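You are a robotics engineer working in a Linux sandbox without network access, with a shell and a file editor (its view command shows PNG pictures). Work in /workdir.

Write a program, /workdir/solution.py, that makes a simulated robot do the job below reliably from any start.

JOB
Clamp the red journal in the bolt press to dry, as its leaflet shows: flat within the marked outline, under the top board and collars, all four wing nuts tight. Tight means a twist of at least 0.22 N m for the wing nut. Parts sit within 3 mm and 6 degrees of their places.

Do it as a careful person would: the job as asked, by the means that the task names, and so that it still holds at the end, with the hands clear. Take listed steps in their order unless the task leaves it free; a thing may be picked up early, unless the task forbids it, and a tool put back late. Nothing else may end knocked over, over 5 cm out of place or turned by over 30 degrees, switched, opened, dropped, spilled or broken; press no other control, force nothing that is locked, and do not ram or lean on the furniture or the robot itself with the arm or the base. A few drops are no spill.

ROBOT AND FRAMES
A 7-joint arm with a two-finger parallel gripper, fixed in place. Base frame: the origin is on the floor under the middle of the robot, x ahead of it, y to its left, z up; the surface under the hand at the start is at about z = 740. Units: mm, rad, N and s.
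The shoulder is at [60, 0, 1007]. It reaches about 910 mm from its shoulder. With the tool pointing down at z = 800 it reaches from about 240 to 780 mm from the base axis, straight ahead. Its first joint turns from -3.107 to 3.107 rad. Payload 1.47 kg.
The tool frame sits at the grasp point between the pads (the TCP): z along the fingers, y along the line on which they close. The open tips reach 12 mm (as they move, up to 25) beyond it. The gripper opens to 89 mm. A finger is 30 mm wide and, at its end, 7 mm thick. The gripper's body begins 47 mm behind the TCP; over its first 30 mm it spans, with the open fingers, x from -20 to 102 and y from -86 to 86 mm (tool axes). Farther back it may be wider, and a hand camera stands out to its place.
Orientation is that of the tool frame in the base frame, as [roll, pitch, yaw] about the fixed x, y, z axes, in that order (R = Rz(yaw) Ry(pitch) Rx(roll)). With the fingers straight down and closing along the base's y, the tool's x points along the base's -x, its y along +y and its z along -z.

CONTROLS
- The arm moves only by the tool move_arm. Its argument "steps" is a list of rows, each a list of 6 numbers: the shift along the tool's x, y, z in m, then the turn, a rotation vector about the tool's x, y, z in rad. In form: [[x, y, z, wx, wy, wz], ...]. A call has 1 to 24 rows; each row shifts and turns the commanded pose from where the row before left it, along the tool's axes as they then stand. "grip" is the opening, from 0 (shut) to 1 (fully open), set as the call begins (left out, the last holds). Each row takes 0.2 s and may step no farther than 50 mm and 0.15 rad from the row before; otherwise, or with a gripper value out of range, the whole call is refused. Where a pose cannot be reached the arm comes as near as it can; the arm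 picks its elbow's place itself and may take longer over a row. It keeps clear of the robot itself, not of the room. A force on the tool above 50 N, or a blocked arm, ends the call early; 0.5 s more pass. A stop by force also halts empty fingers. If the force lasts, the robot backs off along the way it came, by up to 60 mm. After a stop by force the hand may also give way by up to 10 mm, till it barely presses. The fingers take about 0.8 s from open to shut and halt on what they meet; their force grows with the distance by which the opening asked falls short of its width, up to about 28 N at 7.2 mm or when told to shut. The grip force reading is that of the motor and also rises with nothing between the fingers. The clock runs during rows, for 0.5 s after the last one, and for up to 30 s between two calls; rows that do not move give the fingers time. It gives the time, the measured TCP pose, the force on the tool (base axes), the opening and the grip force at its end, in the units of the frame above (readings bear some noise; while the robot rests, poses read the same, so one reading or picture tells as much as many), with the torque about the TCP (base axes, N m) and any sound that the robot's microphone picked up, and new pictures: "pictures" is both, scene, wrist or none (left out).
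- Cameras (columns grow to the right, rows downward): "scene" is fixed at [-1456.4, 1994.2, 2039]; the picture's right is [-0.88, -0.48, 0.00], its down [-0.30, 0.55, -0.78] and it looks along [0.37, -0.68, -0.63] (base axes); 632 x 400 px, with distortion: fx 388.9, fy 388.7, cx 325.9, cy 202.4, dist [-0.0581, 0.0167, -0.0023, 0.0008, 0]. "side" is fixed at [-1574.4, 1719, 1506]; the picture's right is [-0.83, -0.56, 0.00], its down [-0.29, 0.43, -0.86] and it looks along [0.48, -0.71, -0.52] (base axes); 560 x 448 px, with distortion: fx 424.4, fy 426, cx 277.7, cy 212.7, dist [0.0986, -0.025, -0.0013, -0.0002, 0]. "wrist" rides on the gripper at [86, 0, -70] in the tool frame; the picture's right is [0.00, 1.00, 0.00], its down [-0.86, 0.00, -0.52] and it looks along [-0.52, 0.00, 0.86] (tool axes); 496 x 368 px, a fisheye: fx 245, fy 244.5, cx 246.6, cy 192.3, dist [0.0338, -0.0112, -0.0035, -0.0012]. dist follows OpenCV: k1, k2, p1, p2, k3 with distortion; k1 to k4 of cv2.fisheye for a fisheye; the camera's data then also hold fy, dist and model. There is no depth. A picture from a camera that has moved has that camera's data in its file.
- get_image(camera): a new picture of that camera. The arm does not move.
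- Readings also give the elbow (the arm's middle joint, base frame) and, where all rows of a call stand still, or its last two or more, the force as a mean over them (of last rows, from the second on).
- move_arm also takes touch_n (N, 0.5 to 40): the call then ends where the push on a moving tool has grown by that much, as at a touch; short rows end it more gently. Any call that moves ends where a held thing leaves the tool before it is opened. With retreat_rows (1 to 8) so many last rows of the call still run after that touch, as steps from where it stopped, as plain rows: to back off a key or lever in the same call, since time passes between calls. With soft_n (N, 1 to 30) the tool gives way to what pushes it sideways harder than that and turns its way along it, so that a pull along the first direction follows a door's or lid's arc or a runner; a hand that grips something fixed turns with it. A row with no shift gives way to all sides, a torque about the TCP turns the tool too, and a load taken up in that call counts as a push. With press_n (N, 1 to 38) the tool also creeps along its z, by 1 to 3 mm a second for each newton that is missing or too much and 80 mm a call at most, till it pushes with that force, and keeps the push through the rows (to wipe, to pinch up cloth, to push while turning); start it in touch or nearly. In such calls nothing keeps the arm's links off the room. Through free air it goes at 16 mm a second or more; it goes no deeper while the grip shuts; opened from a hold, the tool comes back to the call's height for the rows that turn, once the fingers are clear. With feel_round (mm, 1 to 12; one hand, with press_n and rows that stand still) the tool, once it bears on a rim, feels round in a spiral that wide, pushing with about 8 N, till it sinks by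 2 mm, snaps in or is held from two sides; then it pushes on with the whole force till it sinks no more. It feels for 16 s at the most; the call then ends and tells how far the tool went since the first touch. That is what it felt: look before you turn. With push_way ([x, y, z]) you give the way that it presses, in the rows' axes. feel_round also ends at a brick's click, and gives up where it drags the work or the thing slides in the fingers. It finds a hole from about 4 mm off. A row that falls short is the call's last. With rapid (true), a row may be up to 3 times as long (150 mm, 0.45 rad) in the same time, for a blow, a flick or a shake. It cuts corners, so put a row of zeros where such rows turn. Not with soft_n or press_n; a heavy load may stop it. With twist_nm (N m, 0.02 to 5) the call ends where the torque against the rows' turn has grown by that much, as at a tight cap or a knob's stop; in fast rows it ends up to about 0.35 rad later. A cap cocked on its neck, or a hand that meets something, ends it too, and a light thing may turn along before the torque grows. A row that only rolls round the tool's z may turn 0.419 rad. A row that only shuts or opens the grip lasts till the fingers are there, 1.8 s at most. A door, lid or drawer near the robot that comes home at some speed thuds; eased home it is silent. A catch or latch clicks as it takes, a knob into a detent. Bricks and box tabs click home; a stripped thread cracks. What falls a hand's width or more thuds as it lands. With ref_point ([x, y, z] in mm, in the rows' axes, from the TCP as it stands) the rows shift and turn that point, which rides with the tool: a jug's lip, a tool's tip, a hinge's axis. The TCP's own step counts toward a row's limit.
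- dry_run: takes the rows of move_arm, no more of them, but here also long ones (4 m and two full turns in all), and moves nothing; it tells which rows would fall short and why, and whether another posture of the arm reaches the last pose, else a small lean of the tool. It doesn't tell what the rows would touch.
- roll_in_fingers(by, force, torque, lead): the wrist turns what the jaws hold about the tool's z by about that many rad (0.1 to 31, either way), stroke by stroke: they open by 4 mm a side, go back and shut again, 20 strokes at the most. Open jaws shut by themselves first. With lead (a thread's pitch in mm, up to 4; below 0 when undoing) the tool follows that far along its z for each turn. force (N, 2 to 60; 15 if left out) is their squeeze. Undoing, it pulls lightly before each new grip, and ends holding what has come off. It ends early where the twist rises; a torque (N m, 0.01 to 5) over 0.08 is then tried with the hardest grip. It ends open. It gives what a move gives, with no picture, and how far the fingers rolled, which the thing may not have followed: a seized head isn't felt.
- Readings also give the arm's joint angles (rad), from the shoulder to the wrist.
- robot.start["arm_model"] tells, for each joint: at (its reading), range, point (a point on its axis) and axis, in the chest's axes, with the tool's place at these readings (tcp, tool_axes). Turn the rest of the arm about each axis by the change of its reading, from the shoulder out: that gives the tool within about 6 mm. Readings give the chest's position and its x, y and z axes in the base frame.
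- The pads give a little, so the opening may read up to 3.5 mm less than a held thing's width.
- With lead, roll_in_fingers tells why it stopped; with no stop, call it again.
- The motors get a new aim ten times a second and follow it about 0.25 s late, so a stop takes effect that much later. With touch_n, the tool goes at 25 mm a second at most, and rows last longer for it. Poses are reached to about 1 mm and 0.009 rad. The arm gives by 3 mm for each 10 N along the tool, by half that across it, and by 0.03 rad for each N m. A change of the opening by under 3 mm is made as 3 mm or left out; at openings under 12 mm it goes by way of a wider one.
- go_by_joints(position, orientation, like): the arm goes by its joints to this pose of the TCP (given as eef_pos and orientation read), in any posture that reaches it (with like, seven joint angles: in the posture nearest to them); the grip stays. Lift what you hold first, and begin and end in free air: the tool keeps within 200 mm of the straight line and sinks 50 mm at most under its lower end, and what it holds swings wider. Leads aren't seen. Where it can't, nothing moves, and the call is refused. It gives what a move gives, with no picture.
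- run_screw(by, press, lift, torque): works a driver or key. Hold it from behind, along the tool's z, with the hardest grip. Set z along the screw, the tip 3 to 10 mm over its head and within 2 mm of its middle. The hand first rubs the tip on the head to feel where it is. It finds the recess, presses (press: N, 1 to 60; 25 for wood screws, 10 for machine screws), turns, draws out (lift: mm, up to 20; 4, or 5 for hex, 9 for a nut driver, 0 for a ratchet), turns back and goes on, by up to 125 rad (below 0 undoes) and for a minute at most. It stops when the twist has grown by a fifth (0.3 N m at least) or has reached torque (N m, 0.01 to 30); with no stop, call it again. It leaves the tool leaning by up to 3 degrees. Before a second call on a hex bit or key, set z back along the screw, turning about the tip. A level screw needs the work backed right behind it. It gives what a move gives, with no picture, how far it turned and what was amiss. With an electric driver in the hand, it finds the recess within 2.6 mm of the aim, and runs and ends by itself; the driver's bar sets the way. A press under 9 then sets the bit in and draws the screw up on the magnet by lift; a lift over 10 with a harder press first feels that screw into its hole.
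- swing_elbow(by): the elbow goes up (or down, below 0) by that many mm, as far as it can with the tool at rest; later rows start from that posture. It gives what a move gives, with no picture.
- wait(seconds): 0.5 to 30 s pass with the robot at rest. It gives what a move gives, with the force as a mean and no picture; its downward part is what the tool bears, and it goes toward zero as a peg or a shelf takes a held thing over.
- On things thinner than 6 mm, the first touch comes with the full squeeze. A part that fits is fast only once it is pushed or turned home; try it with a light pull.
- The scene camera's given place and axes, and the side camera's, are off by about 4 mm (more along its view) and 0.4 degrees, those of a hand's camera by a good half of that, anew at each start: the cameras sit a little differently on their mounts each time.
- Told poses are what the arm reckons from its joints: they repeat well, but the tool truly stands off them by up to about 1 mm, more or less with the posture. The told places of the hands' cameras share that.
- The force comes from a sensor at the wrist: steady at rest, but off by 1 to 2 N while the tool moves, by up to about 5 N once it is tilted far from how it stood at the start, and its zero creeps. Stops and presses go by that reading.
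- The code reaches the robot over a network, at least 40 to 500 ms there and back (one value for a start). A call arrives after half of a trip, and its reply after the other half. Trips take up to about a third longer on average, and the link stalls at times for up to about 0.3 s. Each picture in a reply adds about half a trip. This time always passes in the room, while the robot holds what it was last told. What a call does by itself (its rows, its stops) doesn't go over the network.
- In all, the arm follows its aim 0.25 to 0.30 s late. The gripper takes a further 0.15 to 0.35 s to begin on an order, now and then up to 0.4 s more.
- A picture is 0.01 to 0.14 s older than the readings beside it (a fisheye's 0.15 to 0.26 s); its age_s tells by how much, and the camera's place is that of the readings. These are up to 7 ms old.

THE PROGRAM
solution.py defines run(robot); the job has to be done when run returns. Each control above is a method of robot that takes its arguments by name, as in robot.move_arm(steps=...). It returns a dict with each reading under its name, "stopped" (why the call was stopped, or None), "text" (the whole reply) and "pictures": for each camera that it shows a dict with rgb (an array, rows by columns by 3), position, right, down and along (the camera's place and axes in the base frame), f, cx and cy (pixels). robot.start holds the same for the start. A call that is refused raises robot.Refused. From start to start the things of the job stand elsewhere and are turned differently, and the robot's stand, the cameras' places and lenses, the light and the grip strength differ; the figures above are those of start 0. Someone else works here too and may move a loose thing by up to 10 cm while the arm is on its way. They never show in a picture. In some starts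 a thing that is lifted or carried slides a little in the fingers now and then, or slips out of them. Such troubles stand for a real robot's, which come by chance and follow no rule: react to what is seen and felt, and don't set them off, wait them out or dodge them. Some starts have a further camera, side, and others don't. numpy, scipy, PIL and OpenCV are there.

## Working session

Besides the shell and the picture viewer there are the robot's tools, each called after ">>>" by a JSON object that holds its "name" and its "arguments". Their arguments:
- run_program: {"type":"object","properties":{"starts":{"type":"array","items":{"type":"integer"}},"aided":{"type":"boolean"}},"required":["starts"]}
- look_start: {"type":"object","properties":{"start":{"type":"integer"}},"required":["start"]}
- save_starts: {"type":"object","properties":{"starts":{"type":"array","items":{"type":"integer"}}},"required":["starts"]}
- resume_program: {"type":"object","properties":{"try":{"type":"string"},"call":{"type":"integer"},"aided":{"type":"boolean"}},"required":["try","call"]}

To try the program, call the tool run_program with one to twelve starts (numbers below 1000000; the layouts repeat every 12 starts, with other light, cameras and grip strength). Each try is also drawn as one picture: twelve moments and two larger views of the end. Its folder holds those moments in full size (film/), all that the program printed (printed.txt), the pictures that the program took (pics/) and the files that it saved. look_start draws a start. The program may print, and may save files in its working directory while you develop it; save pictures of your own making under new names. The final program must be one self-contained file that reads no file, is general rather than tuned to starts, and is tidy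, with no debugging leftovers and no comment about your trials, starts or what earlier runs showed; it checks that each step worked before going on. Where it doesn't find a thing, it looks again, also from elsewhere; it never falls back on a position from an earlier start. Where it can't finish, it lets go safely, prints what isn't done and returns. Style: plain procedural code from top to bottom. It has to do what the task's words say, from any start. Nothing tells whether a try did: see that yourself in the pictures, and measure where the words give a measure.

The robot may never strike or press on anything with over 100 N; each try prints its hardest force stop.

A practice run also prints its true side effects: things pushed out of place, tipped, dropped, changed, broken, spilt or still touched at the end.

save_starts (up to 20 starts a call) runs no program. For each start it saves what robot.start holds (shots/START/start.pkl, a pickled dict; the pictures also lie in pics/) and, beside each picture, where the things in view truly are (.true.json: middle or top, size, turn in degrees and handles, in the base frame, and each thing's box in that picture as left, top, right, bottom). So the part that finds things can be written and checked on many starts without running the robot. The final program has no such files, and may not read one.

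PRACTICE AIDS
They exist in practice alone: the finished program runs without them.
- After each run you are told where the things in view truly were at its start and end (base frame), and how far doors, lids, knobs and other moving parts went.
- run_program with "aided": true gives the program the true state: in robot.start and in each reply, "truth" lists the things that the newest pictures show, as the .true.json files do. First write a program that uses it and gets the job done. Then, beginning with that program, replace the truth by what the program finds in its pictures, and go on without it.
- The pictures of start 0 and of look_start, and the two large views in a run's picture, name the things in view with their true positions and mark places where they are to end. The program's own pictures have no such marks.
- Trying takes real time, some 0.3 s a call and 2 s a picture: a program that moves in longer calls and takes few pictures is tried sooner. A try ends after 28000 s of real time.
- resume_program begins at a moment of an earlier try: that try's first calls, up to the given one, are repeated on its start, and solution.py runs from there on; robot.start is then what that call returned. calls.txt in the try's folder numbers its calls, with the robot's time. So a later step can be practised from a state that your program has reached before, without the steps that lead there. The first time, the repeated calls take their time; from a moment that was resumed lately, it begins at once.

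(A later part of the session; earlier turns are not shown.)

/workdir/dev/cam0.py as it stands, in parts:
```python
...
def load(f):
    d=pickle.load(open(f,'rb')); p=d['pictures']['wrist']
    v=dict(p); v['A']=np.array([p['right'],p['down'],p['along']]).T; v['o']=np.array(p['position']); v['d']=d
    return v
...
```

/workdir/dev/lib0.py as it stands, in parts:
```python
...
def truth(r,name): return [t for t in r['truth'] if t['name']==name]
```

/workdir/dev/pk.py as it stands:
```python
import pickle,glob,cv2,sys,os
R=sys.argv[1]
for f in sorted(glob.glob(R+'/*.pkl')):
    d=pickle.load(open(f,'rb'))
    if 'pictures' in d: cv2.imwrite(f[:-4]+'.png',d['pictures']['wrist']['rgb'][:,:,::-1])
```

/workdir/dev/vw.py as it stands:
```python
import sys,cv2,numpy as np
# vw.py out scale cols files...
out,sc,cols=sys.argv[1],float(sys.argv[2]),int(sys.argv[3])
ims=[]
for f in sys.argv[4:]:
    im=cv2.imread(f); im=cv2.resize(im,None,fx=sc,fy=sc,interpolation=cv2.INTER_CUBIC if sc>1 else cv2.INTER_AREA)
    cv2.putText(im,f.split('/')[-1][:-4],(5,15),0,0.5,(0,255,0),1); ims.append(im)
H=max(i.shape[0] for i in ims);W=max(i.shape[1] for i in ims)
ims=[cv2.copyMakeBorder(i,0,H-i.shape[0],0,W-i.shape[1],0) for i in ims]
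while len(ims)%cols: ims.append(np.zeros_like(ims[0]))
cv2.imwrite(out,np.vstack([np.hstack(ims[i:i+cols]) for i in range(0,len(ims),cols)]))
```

View /workdir/dev/v.png

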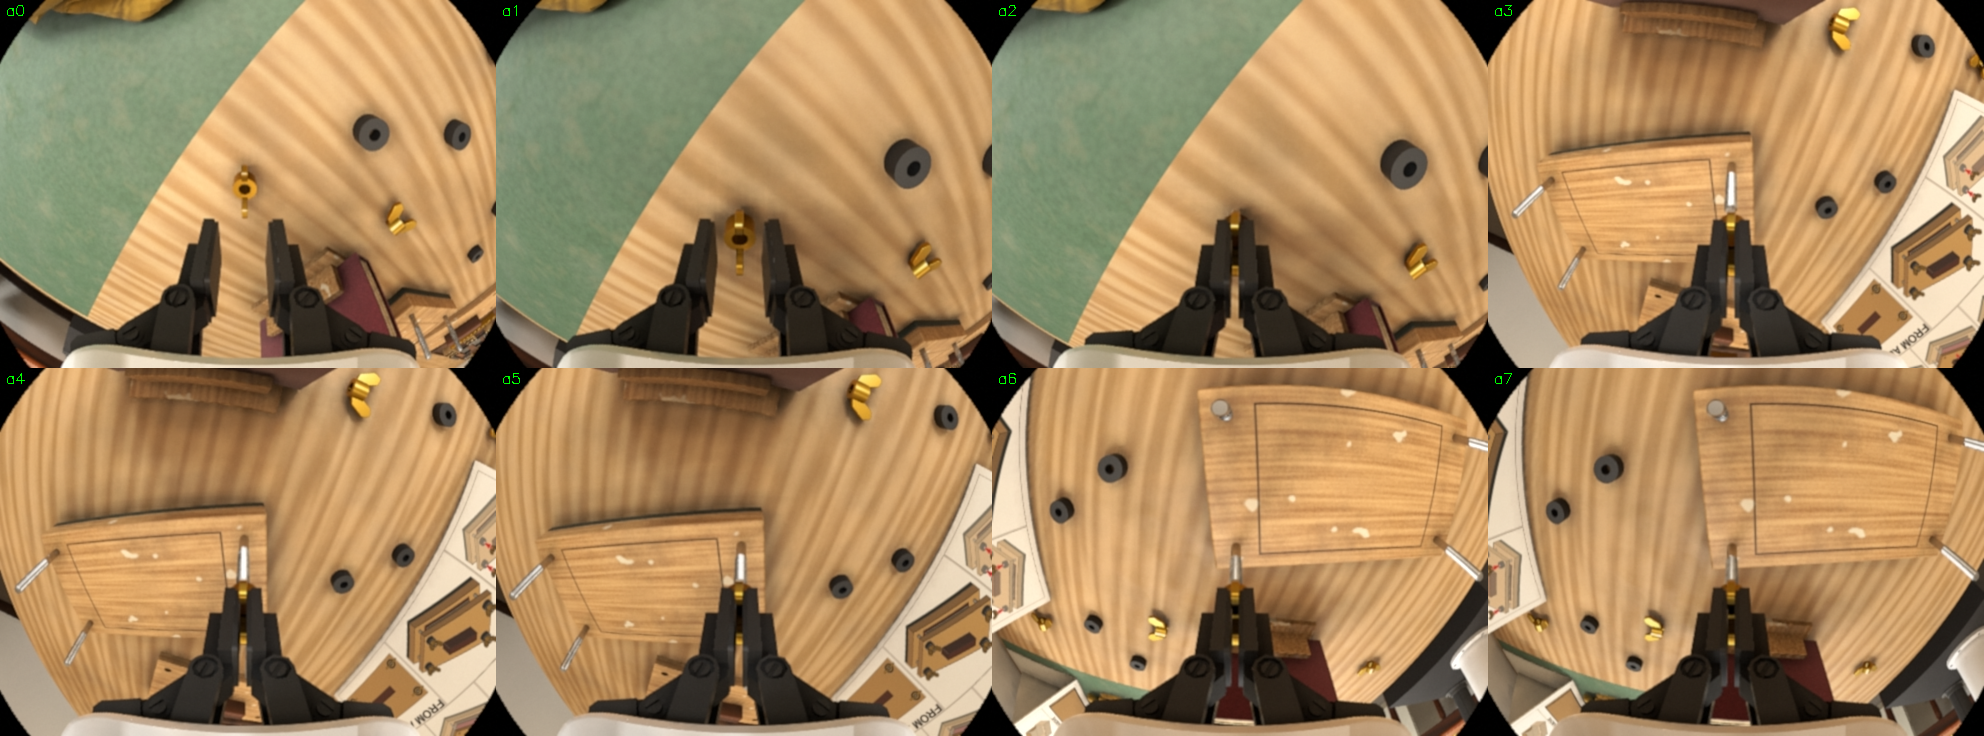

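```bash
cd /workdir; cat > dev/f1.py <<'E'
import sys; sys.path.insert(0,'dev')
from cam0 import *
np.set_printoptions(precision=2,suppress=True,linewidth=170)
def chans(v):
    c=np.log(cv2.GaussianBlur(v['rgb'].astype(np.float32),(0,0),0.7)+8)
    return np.dstack([c[...,0]*0.5+c[...,1]*0.5,c[...,0]-c[...,1],c[...,1]-c[...,2]])
for s in range(12):
    T=pickle.load(open(f'runs/007_start{s}/truth.pk','rb'))
    for n in ('sur1','sur3','press0'):
        v=load(f'runs/007_start{s}/{n}.pkl'); c=chans(v)
        m=(c[...,1]>0.12)&(c[...,1]<0.6)&(c[...,2]>0.2)&(c[...,2]<0.8)&(c[...,0]>4)
        w=np.median(c[m],0); d=c-w
        fing=np.median(d[240:280,240:252].reshape(-1,3),0); body=np.median(d[358:366,200:300].reshape(-1,3),0)
        q=np.percentile(d[m],[2,98],0).T
        print(s,n,w,'fing',fing,'body',body,'range',q.ravel())
E
python3 dev/f1.py
```

```text
0 sur1 [5.01 0.24 0.4 ] fing [-1.17 -0.16 -0.26] body [-0.22 -0.09 -0.16] range [-0.75  0.2  -0.1   0.1  -0.16  0.18]
0 sur3 [4.85 0.23 0.39] fing [-1.08 -0.17 -0.26] body [-0.19 -0.1  -0.18] range [-0.71  0.27 -0.11  0.09 -0.16  0.33]
0 press0 [4.89 0.24 0.4 ] fing [-1.43 -0.05 -0.1 ] body [-0.63 -0.02 -0.08] range [-0.72  0.19 -0.08  0.09 -0.14  0.15]
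1 sur1 [5.02 0.23 0.3 ] fing [-1.17 -0.17 -0.26] body [ 0.19 -0.19 -0.29] range [-0.8   0.21 -0.06  0.1  -0.09  0.25]
1 sur3 [4.88 0.23 0.3 ] fing [-1.13 -0.17 -0.28] body [ 0.26 -0.2  -0.29] range [-0.71  0.23 -0.08  0.08 -0.08  0.42]
1 press0 [4.93 0.23 0.3 ] fing [-1.52 -0.06 -0.1 ] body [-0.13 -0.11 -0.2 ] range [-0.64  0.16 -0.06  0.07 -0.08  0.13]
2 sur1 [5.2  0.26 0.4 ] fing [-1.13 -0.15 -0.26] body [-0.02 -0.14 -0.23] range [-0.84  0.23 -0.11  0.1  -0.17  0.2 ]
2 sur3 [5.22 0.25 0.39] fing [-1.02 -0.16 -0.27] body [ 0.05 -0.14 -0.23] range [-0.79  0.25 -0.11  0.09 -0.18  0.33]
2 press0 [5.11 0.26 0.4 ] fing [-1.45 -0.04 -0.1 ] body [-0.29 -0.02 -0.09] range [-0.82  0.18 -0.1   0.12 -0.17  0.13]
3 sur1 [5.07 0.27 0.39] fing [-1.26 -0.18 -0.27] body [ 0.31 -0.2  -0.3 ] range [-0.77  0.29 -0.12  0.1  -0.17  0.26]
3 sur3 [4.93 0.26 0.38] fing [-1.09 -0.17 -0.26] body [ 0.47 -0.19 -0.29] range [-0.74  0.36 -0.13  0.1  -0.17  0.36]
3 press0 [5.15 0.26 0.38] fing [-1.48 -0.05 -0.09] body [-0.09 -0.11 -0.19] range [-0.83  0.19 -0.08  0.12 -0.15  0.13]
4 sur1 [5.24 0.23 0.41] fing [-1.21 -0.16 -0.26] body [-0.02 -0.12 -0.2 ] range [-0.83  0.22 -0.09  0.1  -0.16  0.22]
4 sur3 [5.16 0.22 0.41] fing [-1.08 -0.16 -0.27] body [ 0.07 -0.13 -0.21] range [-0.8   0.3  -0.1   0.1  -0.16  0.33]
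4 press0 [5.26 0.22 0.4 ] fing [-1.5  -0.05 -0.1 ] body [-0.31  0.01 -0.05] range [-0.76  0.17 -0.07  0.09 -0.14  0.12]
5 sur1 [4.97 0.22 0.36] fing [-1.18 -0.16 -0.27] body [ 0.   -0.15 -0.25] range [-0.78  0.17 -0.08  0.1  -0.13  0.27]
5 sur3 [4.85 0.22 0.35] fing [-1.12 -0.17 -0.26] body [ 0.09 -0.16 -0.25] range [-0.66  0.23 -0.09  0.09 -0.13  0.39]
5 press0 [5.01 0.22 0.36] fing [-1.37 -0.06 -0.1 ] body [-0.17 -0.05 -0.1 ] range [-0.7   0.18 -0.07  0.08 -0.12  0.14]
6 sur1 [4.82 0.29 0.38] fing [-1.32 -0.16 -0.23] body [ 0.18 -0.19 -0.29] range [-0.69  0.17 -0.11  0.09 -0.16  0.14]
6 sur3 [4.82 0.28 0.37] fing [-1.29 -0.15 -0.22] body [ 0.2  -0.18 -0.27] range [-0.69  0.19 -0.12  0.1  -0.16  0.22]
6 press0 [4.9  0.28 0.38] fing [-1.47 -0.05 -0.1 ] body [-0.09 -0.12 -0.19] range [-0.7   0.16 -0.09  0.07 -0.15  0.14]
7 sur1 [5.03 0.25 0.38] fing [-1.16 -0.17 -0.27] body [ 0.19 -0.19 -0.3 ] range [-0.7   0.19 -0.11  0.09 -0.17  0.26]
7 sur3 [4.89 0.25 0.37] fing [-1.04 -0.17 -0.26] body [ 0.36 -0.19 -0.29] range [-0.69  0.28 -0.12  0.09 -0.16  0.37]
7 press0 [4.91 0.26 0.39] fing [-1.39 -0.05 -0.1 ] body [-0.07 -0.11 -0.19] range [-0.72  0.18 -0.1   0.1  -0.16  0.17]
8 sur1 [4.99 0.25 0.37] fing [-1.3  -0.16 -0.25] body [ 0.2  -0.19 -0.29] range [-0.74  0.21 -0.1   0.11 -0.15  0.16]
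8 sur3 [4.93 0.24 0.36] fing [-1.27 -0.14 -0.23] body [ 0.25 -0.18 -0.27] range [-0.75  0.24 -0.11  0.12 -0.15  0.24]
8 press0 [4.99 0.25 0.38] fing [-1.38 -0.05 -0.12] body [-0.03 -0.12 -0.2 ] range [-0.64  0.18 -0.08  0.08 -0.14  0.14]
9 sur1 [4.87 0.27 0.4 ] fing [-1.28 -0.14 -0.24] body [ 0.01 -0.14 -0.24] range [-0.65  0.19 -0.12  0.1  -0.18  0.17]
9 sur3 [4.79 0.27 0.38] fing [-1.19 -0.16 -0.24] body [ 0.1  -0.15 -0.23] range [-0.65  0.27 -0.13  0.1  -0.17  0.31]
9 press0 [4.79 0.28 0.4 ] fing [-1.43 -0.05 -0.1 ] body [-0.15 -0.05 -0.1 ] range [-0.64  0.19 -0.11  0.08 -0.17  0.15]
10 sur1 [5.03 0.23 0.38] fing [-1.15 -0.16 -0.27] body [-0.06 -0.14 -0.22] range [-0.79  0.18 -0.09  0.1  -0.14  0.25]
10 sur3 [4.9  0.23 0.37] fing [-1.08 -0.17 -0.28] body [-0.01 -0.13 -0.21] range [-0.7   0.25 -0.1   0.09 -0.15  0.37]
10 press0 [5.05 0.24 0.37] fing [-1.38 -0.04 -0.09] body [-0.24 -0.   -0.05] range [-0.8   0.18 -0.07  0.12 -0.13  0.15]
11 sur1 [5.14 0.34 0.43] fing [-1.22 -0.15 -0.26] body [ 0.25 -0.19 -0.3 ] range [-0.89  0.21 -0.15  0.1  -0.21  0.19]
11 sur3 [5.08 0.33 0.41] fing [-1.09 -0.15 -0.25] body [ 0.41 -0.19 -0.29] range [-0.78  0.29 -0.15  0.1  -0.21  0.3 ]
11 press0 [5.19 0.34 0.43] fing [-1.39 -0.04 -0.09] body [-0.01 -0.11 -0.19] range [-0.86  0.2  -0.13  0.11 -0.19  0.14]
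```

```bash
cd /workdir; cat > dev/f2.py <<'E'
import sys; sys.path.insert(0,'dev')
from cam0 import *
def chans(v):
    c=np.log(cv2.GaussianBlur(v['rgb'].astype(np.float32),(0,0),0.7)+8)
    c=np.dstack([c[...,0]*0.5+c[...,1]*0.5,c[...,0]-c[...,1],c[...,1]-c[...,2]])
    m=(c[...,1]>0.12)&(c[...,1]<0.6)&(c[...,2]>0.2)&(c[...,2]<0.8)&(c[...,0]>4)
    return c-np.median(c[m],0)
rows=[]
for a in sys.argv[1:]:
    v=load(a); d=chans(v)
    cm=lambda x,s:cv2.applyColorMap(np.clip(128+x*128/s,0,255).astype(np.uint8),cv2.COLORMAP_TURBO)
    rows.append(np.hstack([v['rgb'][...,::-1],cm(d[...,0],1.5),cm(d[...,1],0.4),cm(d[...,2],0.5)]))
cv2.imwrite('dev/v.png',np.vstack(rows))
E
python3 dev/f2.py runs/007_start1/sur1.pkl runs/007_start11/sur1.pkl runs/007_start6/press1.pkl runs/007_start0/part1.pkl
```

```text
(no output)
```

View /workdir/dev/v.png

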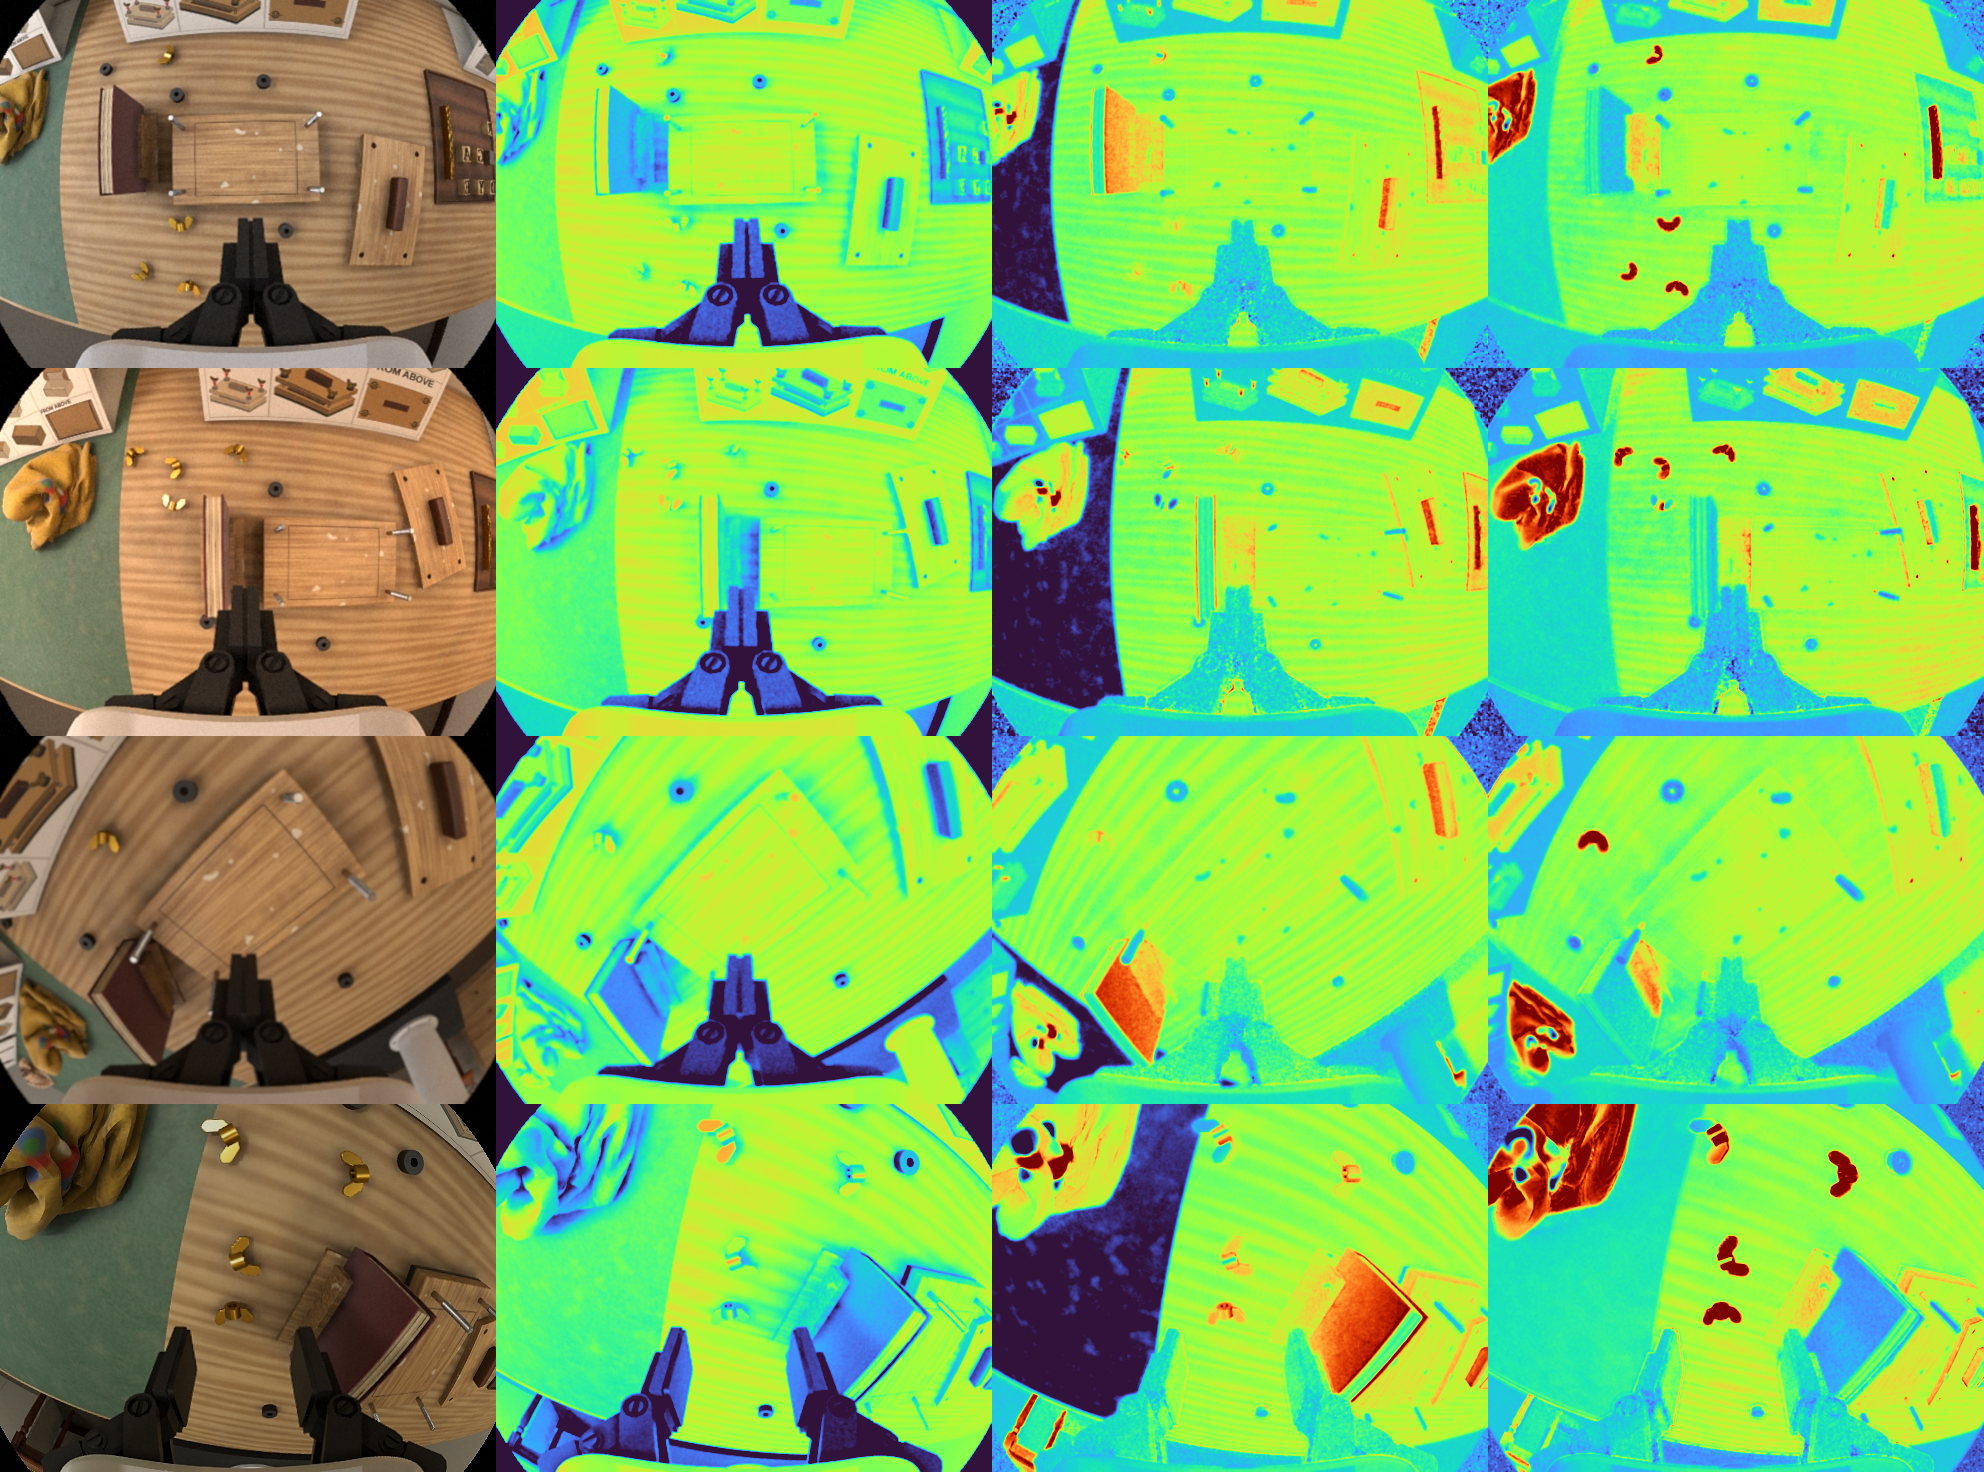

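```bash
cd /workdir; python3 dev/pk.py runs/006_start0; ls runs/006_start0/*.png; python3 dev/vw.py dev/v.png 1 4 $(ls runs/006_start0/*.png | grep -v film) runs/007_start{1,6,11}/book.png runs/007_start{1,6}/board.png
```

```text
runs/006_start0/above.png
runs/006_start0/end.png
runs/006_start0/film.png
runs/006_start0/held.png
runs/006_start0/low.png
runs/006_start0/open.png
runs/006_start0/out0.png
runs/006_start0/out1.png
runs/006_start0/out2.png
runs/006_start0/out3.png
runs/006_start0/out5.png
runs/006_start0/out6.png
runs/006_start0/touch.png
runs/006_start0/turned.png
```

View /workdir/dev/v.png

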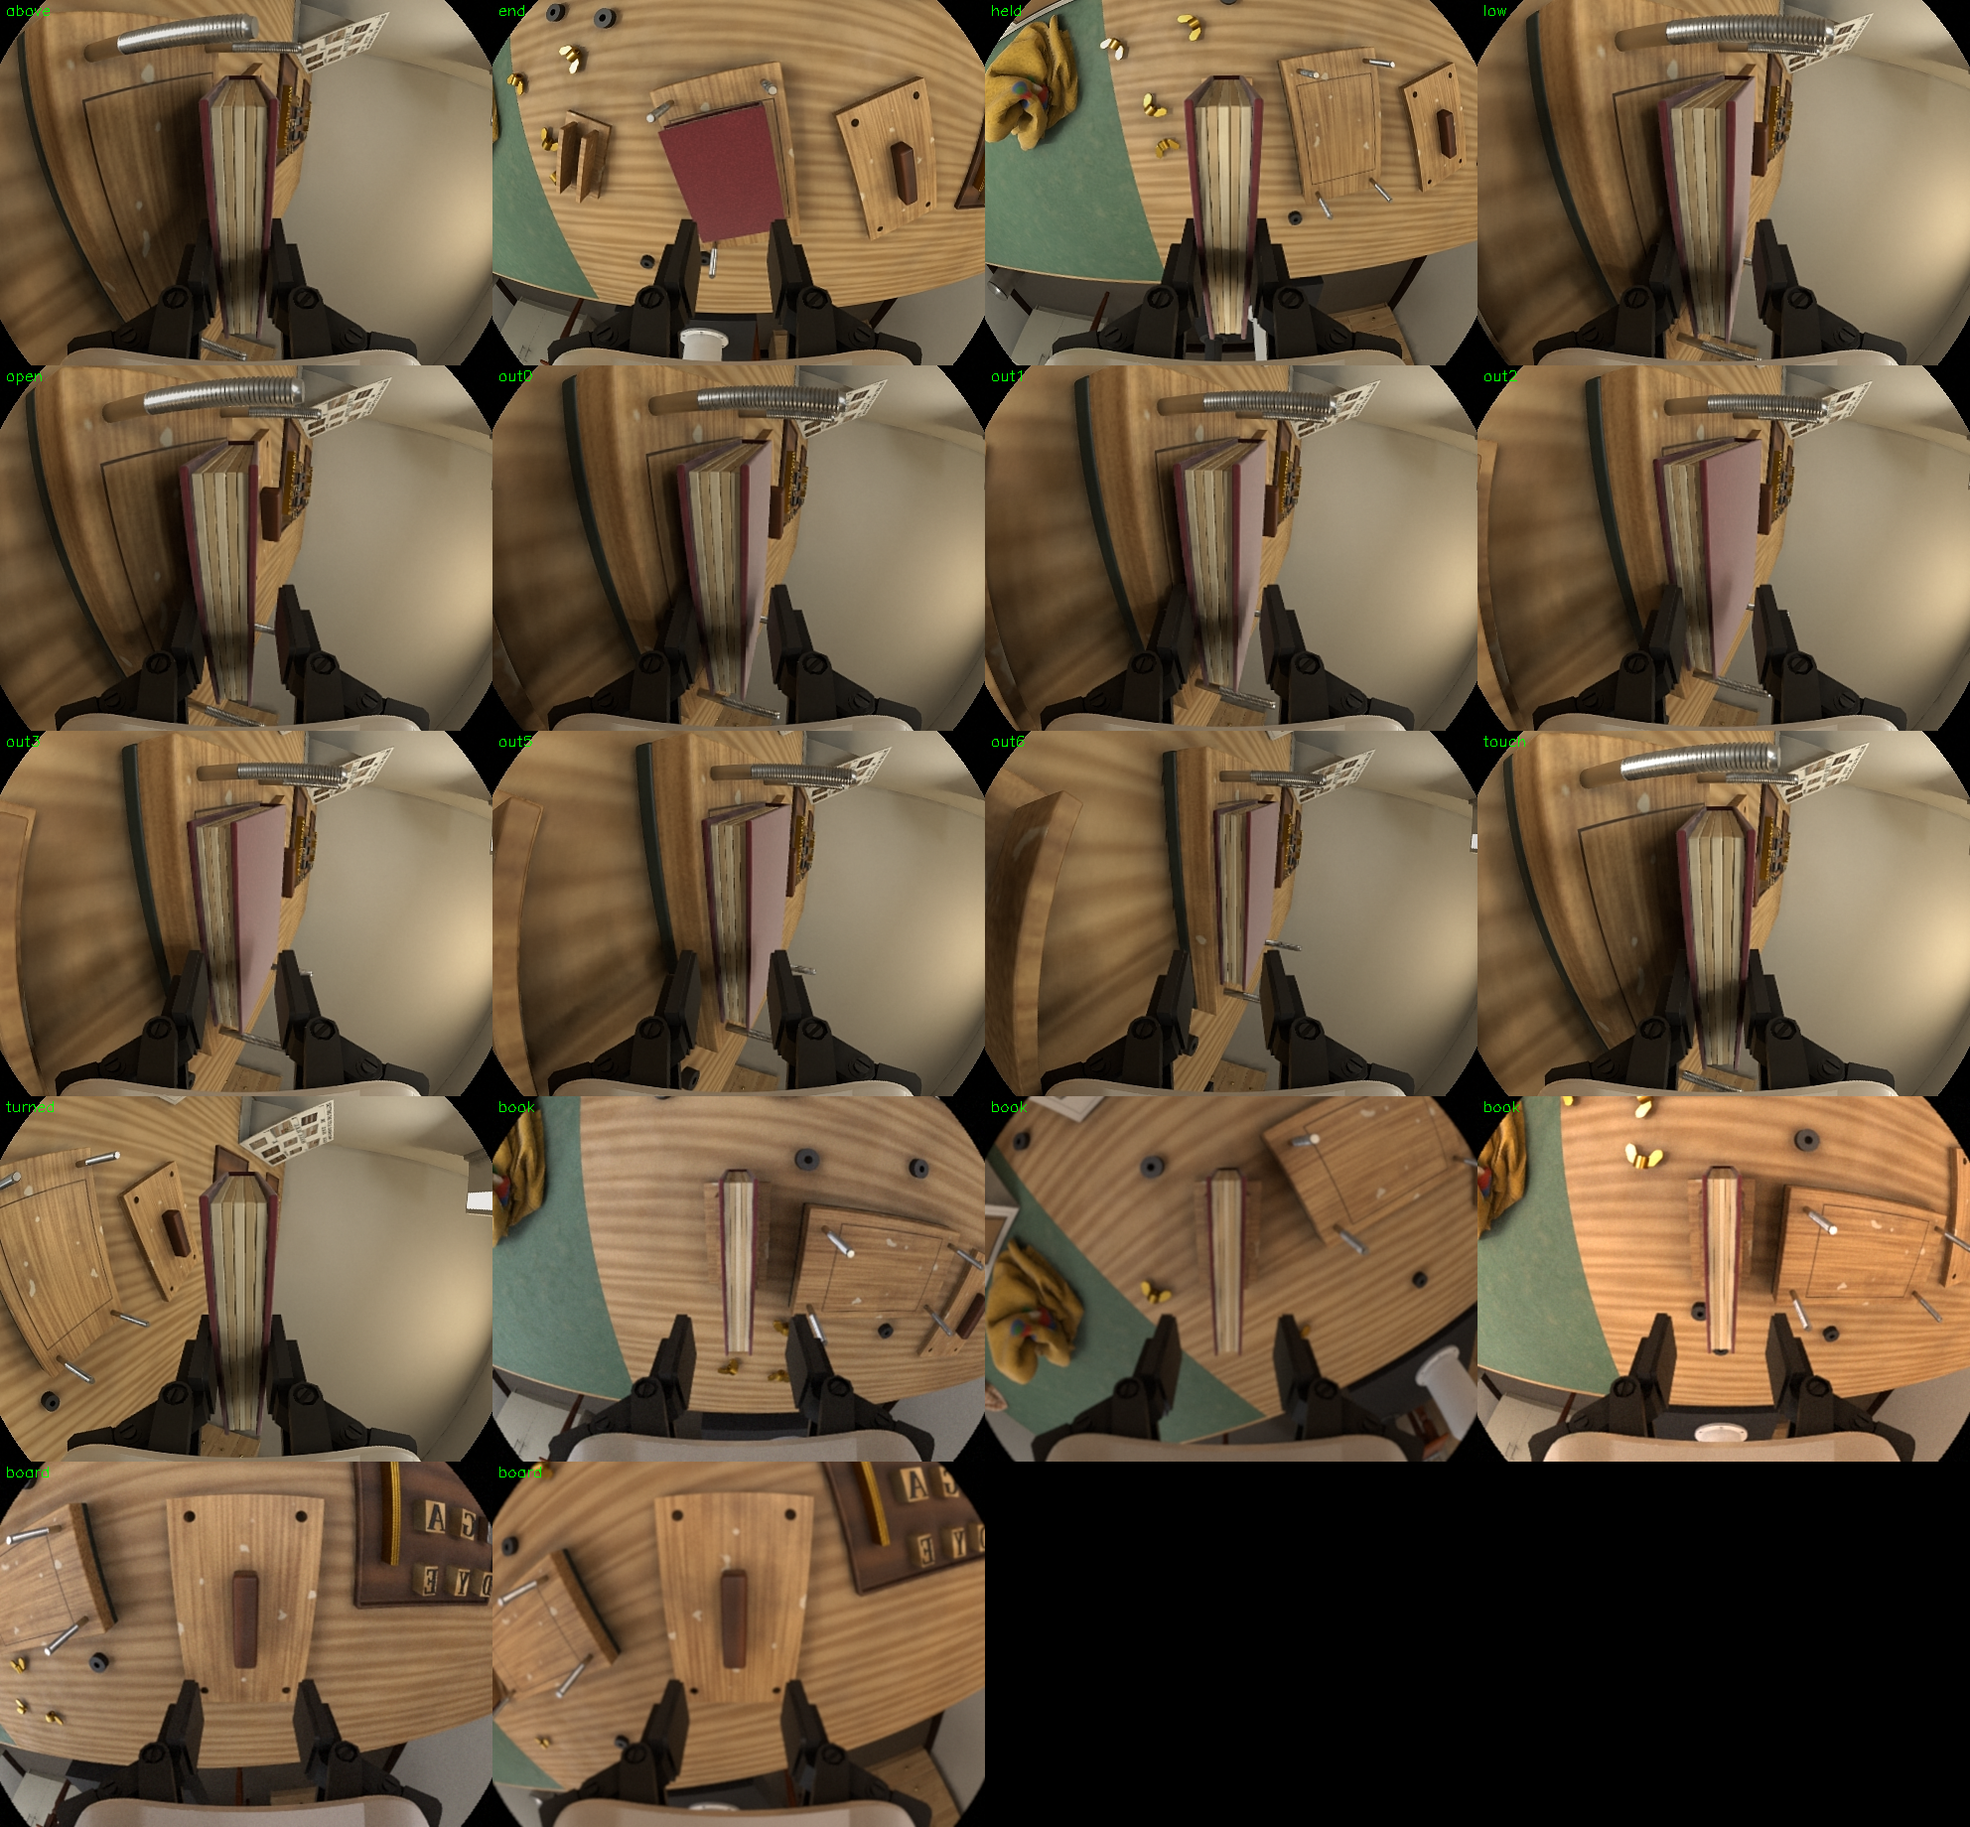

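```bash
mkdir -p /workdir/src; cd /workdir; cat > src/a_head.py <<'E'
"""Clamp the red journal in the bolt press: journal, top board, four collars, four wing nuts.

All lengths are in mm. A pose is a 4 x 4 matrix in the base frame. The origin of a thing lies in
the middle of its underside, that of the press on top of its base.
"""
from itertools import product
from types import SimpleNamespace

import cv2
import numpy as np
from scipy.optimize import least_squares, minimize
from scipy.spatial.transform import Rotation

BASE_HEIGHT = 34
BOLTS = np.array([[94, 48, 0], [-94, -48, 0], [94, -48, 0], [-94, 48, 0]], float)
BOLT_LENGTH = 65
PITCH = 1.25
JOURNAL = (148, 106, 24)
JOURNAL_TOP_IN_REST = 114
BOARD = (224, 136, 16)
HANDLE = (90, 20, 28)
BOARD_TOP = JOURNAL[2] + BOARD[2]
COLLAR_RADIUS, COLLAR_HEIGHT = 12, 12
HUB_RADIUS, HUB_HEIGHT = 8.4, 12.5
WING = [(8, 3), (13, 4.5), (20.5, 16.5), (19, 21), (15.5, 22.3), (11, 20), (7.5, 12.5)]
WING_THICKNESS = 5

MAP_X, MAP_Y, MAP_CELL = (200, 1040), (-640, 520), 2
UP = np.array([0, 0, 1.0])
STILL = [0.0] * 6

S = SimpleNamespace()


class Trouble(Exception):
    """A step of the job can't be finished."""


# ---------------------------------------------------------------- geometry

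def pose(place=(0, 0, 0), turn=(0, 0, 0)):
    T = np.eye(4)
    T[:3, :3] = cv2.Rodrigues(np.array(turn, float))[0]
    T[:3, 3] = place
    return T


def level(x, y, z, yaw=0.0):
    return pose((x, y, z), (0, 0, yaw))


def tool_pose(place, yaw, tilt=0.0):
    """Fingers down, the camera's side toward yaw; a tilt swings the fingers toward that side."""
    return level(*place, yaw) @ pose(turn=(np.pi, 0, 0)) @ pose(turn=(0, tilt, 0))


def shifted(T, by):
    return pose(by) @ T


def raised(T, by):
    return shifted(T, by * UP)


def apply(T, points):
    return np.asarray(points, float) @ T[:3, :3].T + T[:3, 3]


def inverse(T):
    return np.linalg.inv(T)


def heading(T, axis=0):
    return np.arctan2(T[1, axis], T[0, axis])


def wrap(angle, period=2 * np.pi):
    return (angle + period / 2) % period - period / 2


def apart(A, B):
    return np.linalg.norm(A[:2, 3] - B[:2, 3])


def lattice(xs, ys, zs):
    return np.array(list(product(xs, ys, zs)), float)


def circle(radius, z, count=12, x=0.0, y=0.0):
    a = np.arange(count) * 2 * np.pi / count
    return np.c_[x + radius * np.cos(a), y + radius * np.sin(a), np.full(count, z)]


def cylinder(radius, low, high, x=0.0, y=0.0):
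    return np.r_[circle(radius, low, 24, x, y), circle(radius, high, 24, x, y)]


def box(size, low=0.0):
    return lattice((-size[0] / 2, size[0] / 2), (-size[1] / 2, size[1] / 2), (low, low + size[2]))


def skin(*spans):
    """Points all over the faces of a box, 7 mm apart at most."""
    points = lattice(*[np.linspace(a, b, int(abs(b - a) // 7) + 2) for a, b in spans])
    return points[((points == points.min(0)) | (points == points.max(0))).any(1)]


# ---------------------------------------------------------------- the hand's shape

def tip_length(opening):
    """How far the fingertips reach beyond the TCP; they swing on 55 mm links."""
    return np.sqrt(55 ** 2 - (opening / 2 - 9) ** 2) - 29.3


def finger_blocks(opening):
    tip, half = tip_length(opening), opening / 2
    return [skin((-wide, wide), (side * half, side * (half + thick)), (tip - back, tip - front))
            for side in (1, -1)
            for wide, thick, front, back in ((15, 7, 0, 20), (15, 15, 20, 42), (17, 28, 42, 53), (20, 41, 53, 100))]


def hand_points(opening):
    if opening not in S.hands:
        S.hands[opening] = np.vstack(finger_blocks(opening) + [
            skin((-38, 38), (-54, 54), (-150, -74)), skin((38, 102), (-30, 30), (-115, -58))])
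    return S.hands[opening]


E
cat > src/c_see.py <<'E'
# ---------------------------------------------------------------- pictures

def blur(image, sigma):
    return cv2.GaussianBlur(image, (0, 0), sigma)


def ramp(image, zero, one):
    return np.clip((image - zero) / (one - zero), 0, 1)


def disc(radius):
    return cv2.getStructuringElement(cv2.MORPH_ELLIPSE, (2 * radius + 1, 2 * radius + 1))


def colour_maps(rgb):
    """How much each pixel looks like each material, judged against the wood around it."""
    r, g, b = cv2.split(np.log(blur(rgb.astype(np.float32), 0.6) + 8))
    tone = np.dstack([(r + g) / 2, r - g, g - b])
    wood = ((tone > (4, 0.12, 0.2)) & (tone < (6, 0.6, 0.8))).all(2)
    usual = np.median(tone[wood], 0) if wood.any() else np.float32([5, 0.25, 0.38])
    wood = (np.abs(tone - usual) < (0.7, 0.09, 0.11)).all(2).astype(np.float32)[..., None]
    nearby = (blur(tone * wood, 18) + 0.02 * usual) / (blur(wood, 18)[..., None] + 0.02)
    light, warm, yellow = cv2.split(tone - nearby)
    mat = ramp(warm, -0.27, -0.35) * ramp(light, 0.2, 0.1)
    grey = ramp(warm + yellow, -0.08, -0.32) * ramp(warm, 0.0, -0.06) * (1 - mat)
    timber = ramp(np.hypot(warm, yellow), 0.24, 0.14) * ramp(light, -1.1, -0.9)
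    groove = cv2.morphologyEx(light, cv2.MORPH_BLACKHAT, disc(4))
    return dict(
        grey=grey, bench=np.maximum(timber, mat), dark=ramp(light, -0.25, -0.9),
        black=grey * ramp(light, -0.2, -0.45), white=grey * ramp(light, -0.35, -0.15),
        red=ramp(warm - yellow, 0.1, 0.35), line=ramp(groove, 0.04, 0.4) * blur(timber, 2),
        brass=np.maximum(ramp(yellow, 0.08, 0.5), ramp(light + np.maximum(-warm, 0), 0.25, 0.6)))


def project(view, points):
    camera = view.camera @ S.camera_fix
    c = (np.asarray(points, float) - camera[:3, 3]) @ camera[:3, :3]
    radius = np.hypot(c[..., 0], c[..., 1]) + 1e-9
    angle = np.minimum(np.arctan2(radius, c[..., 2]), 1.5)
    bent = angle * np.polyval([*view.dist[::-1], 1], angle ** 2)
    return (c[..., :2] * (bent / radius)[..., None] * view.focal + view.middle).astype(np.float32)


def silhouette(view, solids, corner=(0, 0), size=None, zoom=1):
    """The picture of some convex solids, each given by its corners."""
    mask = np.zeros(view.seen.shape if size is None else size[::-1] * zoom, np.uint8)
    for solid in solids:
        hull = cv2.convexHull((project(view, solid) - np.float32(corner) + 0.5) * zoom - 0.5)
        cv2.fillConvexPoly(mask, np.int32(np.round(hull * 16)), 1, shift=4)
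    return mask


def make_view(picture, tool, opening):
    camera = np.eye(4)
    camera[:3] = np.transpose([picture[key] for key in ('right', 'down', 'along', 'position')])
    view = SimpleNamespace(camera=camera, dist=picture['dist'][:4], middle=np.array([picture['cx'], picture['cy']]),
                           focal=np.array([picture['f'], picture['fy']]), seen=np.ones(picture['rgb'].shape[:2]))
    rows, columns = np.indices(view.seen.shape)
    outside = np.hypot(columns - view.middle[0], rows - view.middle[1]) > 1.05 * view.focal[0]
    hand = finger_blocks(opening) + [skin((-38, 38), (-54, 54), (-90, -74))]
    hidden = cv2.dilate(silhouette(view, [apply(tool, block) for block in hand]), disc(2))
    view.seen = np.float32(~outside & (hidden == 0))
    view.maps = colour_maps(picture['rgb'])
    return view


def sample(image, pixels):
    return cv2.remap(image, pixels, None, cv2.INTER_LINEAR)


def plan_pixels(view, xs, ys, z):
    """Where the points of a level grid lie in a picture."""
    return project(view, np.stack(np.meshgrid(xs, ys, [z], indexing='ij'), -1)[:, :, 0])


# ---------------------------------------------------------------- fitting shapes to pictures

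def climb(score, steps):
    """The parameters near zero with the highest score, and that score."""
    best = np.zeros(len(steps))
    for scale in (1, 0.4):
        simplex = best + scale * np.vstack([np.zeros(len(steps)), np.eye(len(steps))])
        found = minimize(lambda x: -score(x * steps), best, method='Nelder-Mead',
                         options=dict(initial_simplex=simplex, xatol=0.03, fatol=np.inf))
        best = found.x
    return best * steps, -found.fun


def frame_points(half_x, half_y, z):
    return np.r_[lattice(np.linspace(5 - half_x, half_x - 5, 15), (-half_y, half_y), [z]),
                 lattice((-half_x, half_x), np.linspace(5 - half_y, half_y - 5, 11), [z])]


def round_bolts(radius, z, count):
    return np.vstack([circle(radius, z, count, x, y) for x, y, _ in BOLTS])


# Marks are (colour map, points at one height, weight): where a thing shows that colour and where not.
OUTLINE_MARKS = [('line', frame_points(76, 55, 0), 1),
                 ('line', np.r_[frame_points(73, 52, 0), frame_points(79, 58, 0)], -1)]
BOLT_MARKS = [('grey', round_bolts(2, z, 4), 0.5) for z in (46, 60)] + [('grey', round_bolts(11, 56, 8), -1)]
HANDLE_MARKS = [('dark', frame_points(41, 6, 44), 1), ('dark', frame_points(52, 20, 44), -1)]
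HOLE_MARKS = [('dark', round_bolts(3.9, 16, 12), 1), ('dark', round_bolts(6.3, 16, 12), -1)]
STANDING_MARKS = [('red', lattice(np.linspace(-68, 68, 12), [0], [z]), 0.5) for z in (55, 80)] + [
    ('red', lattice(np.linspace(-68, 68, 12), (-11, 11), [104]), 1),
    ('red', lattice(np.linspace(-68, 68, 6), (-30, 30), [112]), -0.5),
    ('red', lattice((-86, 86), (-11, 0, 11), [90]), -1)]
EDGE_MARKS = [('red', lattice(np.linspace(-72.5, 72.5, 24), (-10.5, 10.5), [106]), 1),
              ('red', lattice(np.linspace(-72, 72, 24), (-14, -6.5, 6.5, 14), [106]), -1),
              ('red', lattice((-72.5, 72.5), (-10.5, 10.5), [106]), 0.3),
              ('red', lattice((-75.5, 75.5), (-10.5, 10.5), [106]), -0.3)]
COVER_MARKS = [('red', frame_points(73, 52, 24), 1), ('red', frame_points(75, 54, 24), -1)]


def marks_score(views, marks, T):
    total = 0
    for view, (colour, points, weight) in product(views, marks):
        pixels = project(view, apply(T, points))[None]
        total += weight * np.mean(sample(view.maps[colour], pixels) * sample(view.seen, pixels))
    return total / len(views)


def scan(views, marks, guess, reach, swing=np.pi / 2):
    """Tries every level pose within reach and swing of the guess; gives the best and its score."""
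    cell = 2.0 if reach > 30 else 1.0
    n, rim = int(reach / cell), int(135 / cell)
    offsets = np.arange(-n - rim, n + rim + 1) * cell
    layers = []
    for colour, points, weight in marks:
        shown = cover = 0
        for view in views:
            pixels = plan_pixels(view, guess[0, 3] + offsets, guess[1, 3] + offsets, guess[2, 3] + points[0, 2])
            shown = shown + sample(view.maps[colour] * view.seen, pixels)
            cover = cover + sample(view.seen, pixels)
        layers.append(shown / np.maximum(cover, 1) * np.float32(weight / len(points)))
    best = (None, -np.inf)
    for yaw in heading(guess) + np.arange(-swing, swing + 1e-6, cell / 70):
        total = np.zeros((2 * n + 1, 2 * n + 1), np.float32)
        for layer, (_, points, _) in zip(layers, marks):
            for i, j, _ in np.int32(np.round(apply(level(0, 0, 0, yaw), points) / cell)) + rim:
                total += layer[i:i + 2 * n + 1, j:j + 2 * n + 1]
        i, j = np.unravel_index(total.argmax(), total.shape)
        if total[i, j] > best[1]:
            best = (level(*(guess[:3, 3] + [(i - n) * cell, (j - n) * cell, 0]), yaw), total[i, j])
    return best


def refine(views, marks, guess, free_height=False):
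    def moved(x):
        return guess @ level(x[0], x[1], x[3] if free_height else 0, x[2])
    x, score = climb(lambda x: marks_score(views, marks, moved(x)), np.array([1, 1, 0.01, 2][:3 + free_height]))
    return moved(x), score


def locate(views, marks, guess, reach=20, swing=0.2, free_height=False):
    return refine(views, marks, scan(views, marks, guess, reach, swing)[0], free_height)


def fit_solids(view, colour, solids, guess, turning=True):
    """Slides solids about until their silhouette covers the colour best; gives the pose and the overlap."""
    pixels = project(view, apply(guess, np.vstack(solids)))
    corner = np.floor(pixels.min(0)) - 14
    size = np.int32(np.ceil(pixels.max(0)) + 14 - corner)
    zoom = 3
    grid = np.float32(np.dstack(np.indices(size[::-1] * zoom)[::-1]) + 0.5) / zoom - 0.5 + corner
    seen = sample(view.seen, grid)
    shown = sample(view.maps[colour], grid) * seen
    gain = shown - seen / 2

    def moved(x):
        return level(*guess[:3, 3] + [x[0], x[1], 0], x[2] if turning else 0) @ shifted(guess, -guess[:3, 3])

    def drawn(x):
        return silhouette(view, [apply(moved(x), solid) for solid in solids], corner, size, zoom)

    def score(x):
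        mask = drawn(x)
        return cv2.mean(gain, mask)[0] * cv2.countNonZero(mask)

    x, _ = climb(score, np.array([2, 2, 0.15][:2 + turning]))
    mask = drawn(x)
    around = cv2.dilate(mask, disc(3 * zoom))
    overlap = (shown * mask).sum() / max(np.maximum(shown * around, mask).sum(), 1)
    return moved(x), overlap


def calibrate(views, press):
    """Finds how the camera sits on its mount from views of the outline from all sides."""
    corners = box((152, 110, 0))
    pixels = [project(view, apply(locate([view], OUTLINE_MARKS, press, 14, 0.06, True)[0], corners)) for view in views]

    def misses(x):
        S.camera_fix = pose(x[:3], x[3:6] / 200)
        outline = apply(press @ level(x[6], x[7], 0, x[8] / 100), corners)
        return np.r_[np.ravel([project(view, outline) - seen for view, seen in zip(views, pixels)]), x[:6] / 10]

    x = least_squares(misses, np.zeros(9), loss='soft_l1', f_scale=0.4, diff_step=None).x
    return press @ level(x[6], x[7], 0, x[8] / 100), np.median(np.abs(misses(x)))


E
sed -i 's/ \* view.focal + view.middle).astype(np.float32)/ * view.focal + view.middle)/; s/return (c\[..., :2\]\(.*\) + view.middle)/return c[..., :2]\1 + view.middle/; s/cv2.remap(image, pixels, None/cv2.remap(image, np.float32(pixels), None/; s/cv2.convexHull((project(view, solid) - np.float32(corner) + 0.5) \* zoom - 0.5)/cv2.convexHull(np.float32((project(view, solid) - corner + 0.5) * zoom - 0.5))/; s/, diff_step=None//' src/c_see.py
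cat > dev/off.py <<'E'
import pickle,glob,time,sys
for f in sorted(glob.glob('/workdir/src/[a-w]_*.py')): exec(compile(open(f).read(),f,'exec'))
np.set_printoptions(precision=2,suppress=True,linewidth=170)
S.hands={}; S.camera_fix=np.eye(4); S.table=740.
def load(f):
    d=pickle.load(open(f,'rb')); T=np.eye(4); T[:3,:3]=d['R']; T[:3,3]=d['eef']
    v=make_view(d['pictures']['wrist'],T,d['r']['gripper_width']); v.rgb=d['pictures']['wrist']['rgb']; v.d=d; return v
def tr(s,name): return [t for t in pickle.load(open(f'/workdir/runs/007_start{s}/truth.pk','rb')) if t['name']==name]
def err(T,t,period=180): return np.r_[T[:2,3]-t['centre'][:2],wrap(np.degrees(heading(T))-t['yaw'],period)]
def maps(vs,names,out='/workdir/dev/v.png'):
    rows=[]
    for v in vs:
        im=v.rgb[...,::-1].copy(); c,_=cv2.findContours(np.uint8(v.seen),cv2.RETR_LIST,cv2.CHAIN_APPROX_NONE); cv2.drawContours(im,c,-1,(0,255,0),1)
        rows.append(np.hstack([im]+[cv2.cvtColor(np.uint8(255*v.maps[n]),cv2.COLOR_GRAY2BGR) for n in names]))
    cv2.imwrite(out,np.vstack(rows))
E
cat > dev/t6.py <<'E'
exec(open('/workdir/dev/off.py').read())
t=time.time()
vs=[load(f'runs/007_start{a}.pkl') for a in ('11/sur1','2/sur1','6/press1','0/part1')]
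print(time.time()-t)
maps(vs,['line','brass','grey'])
maps(vs,['bench','red','dark'],'dev/v2.png')
E
python3 dev/t6.py
```

```text
0.2104482650756836
```

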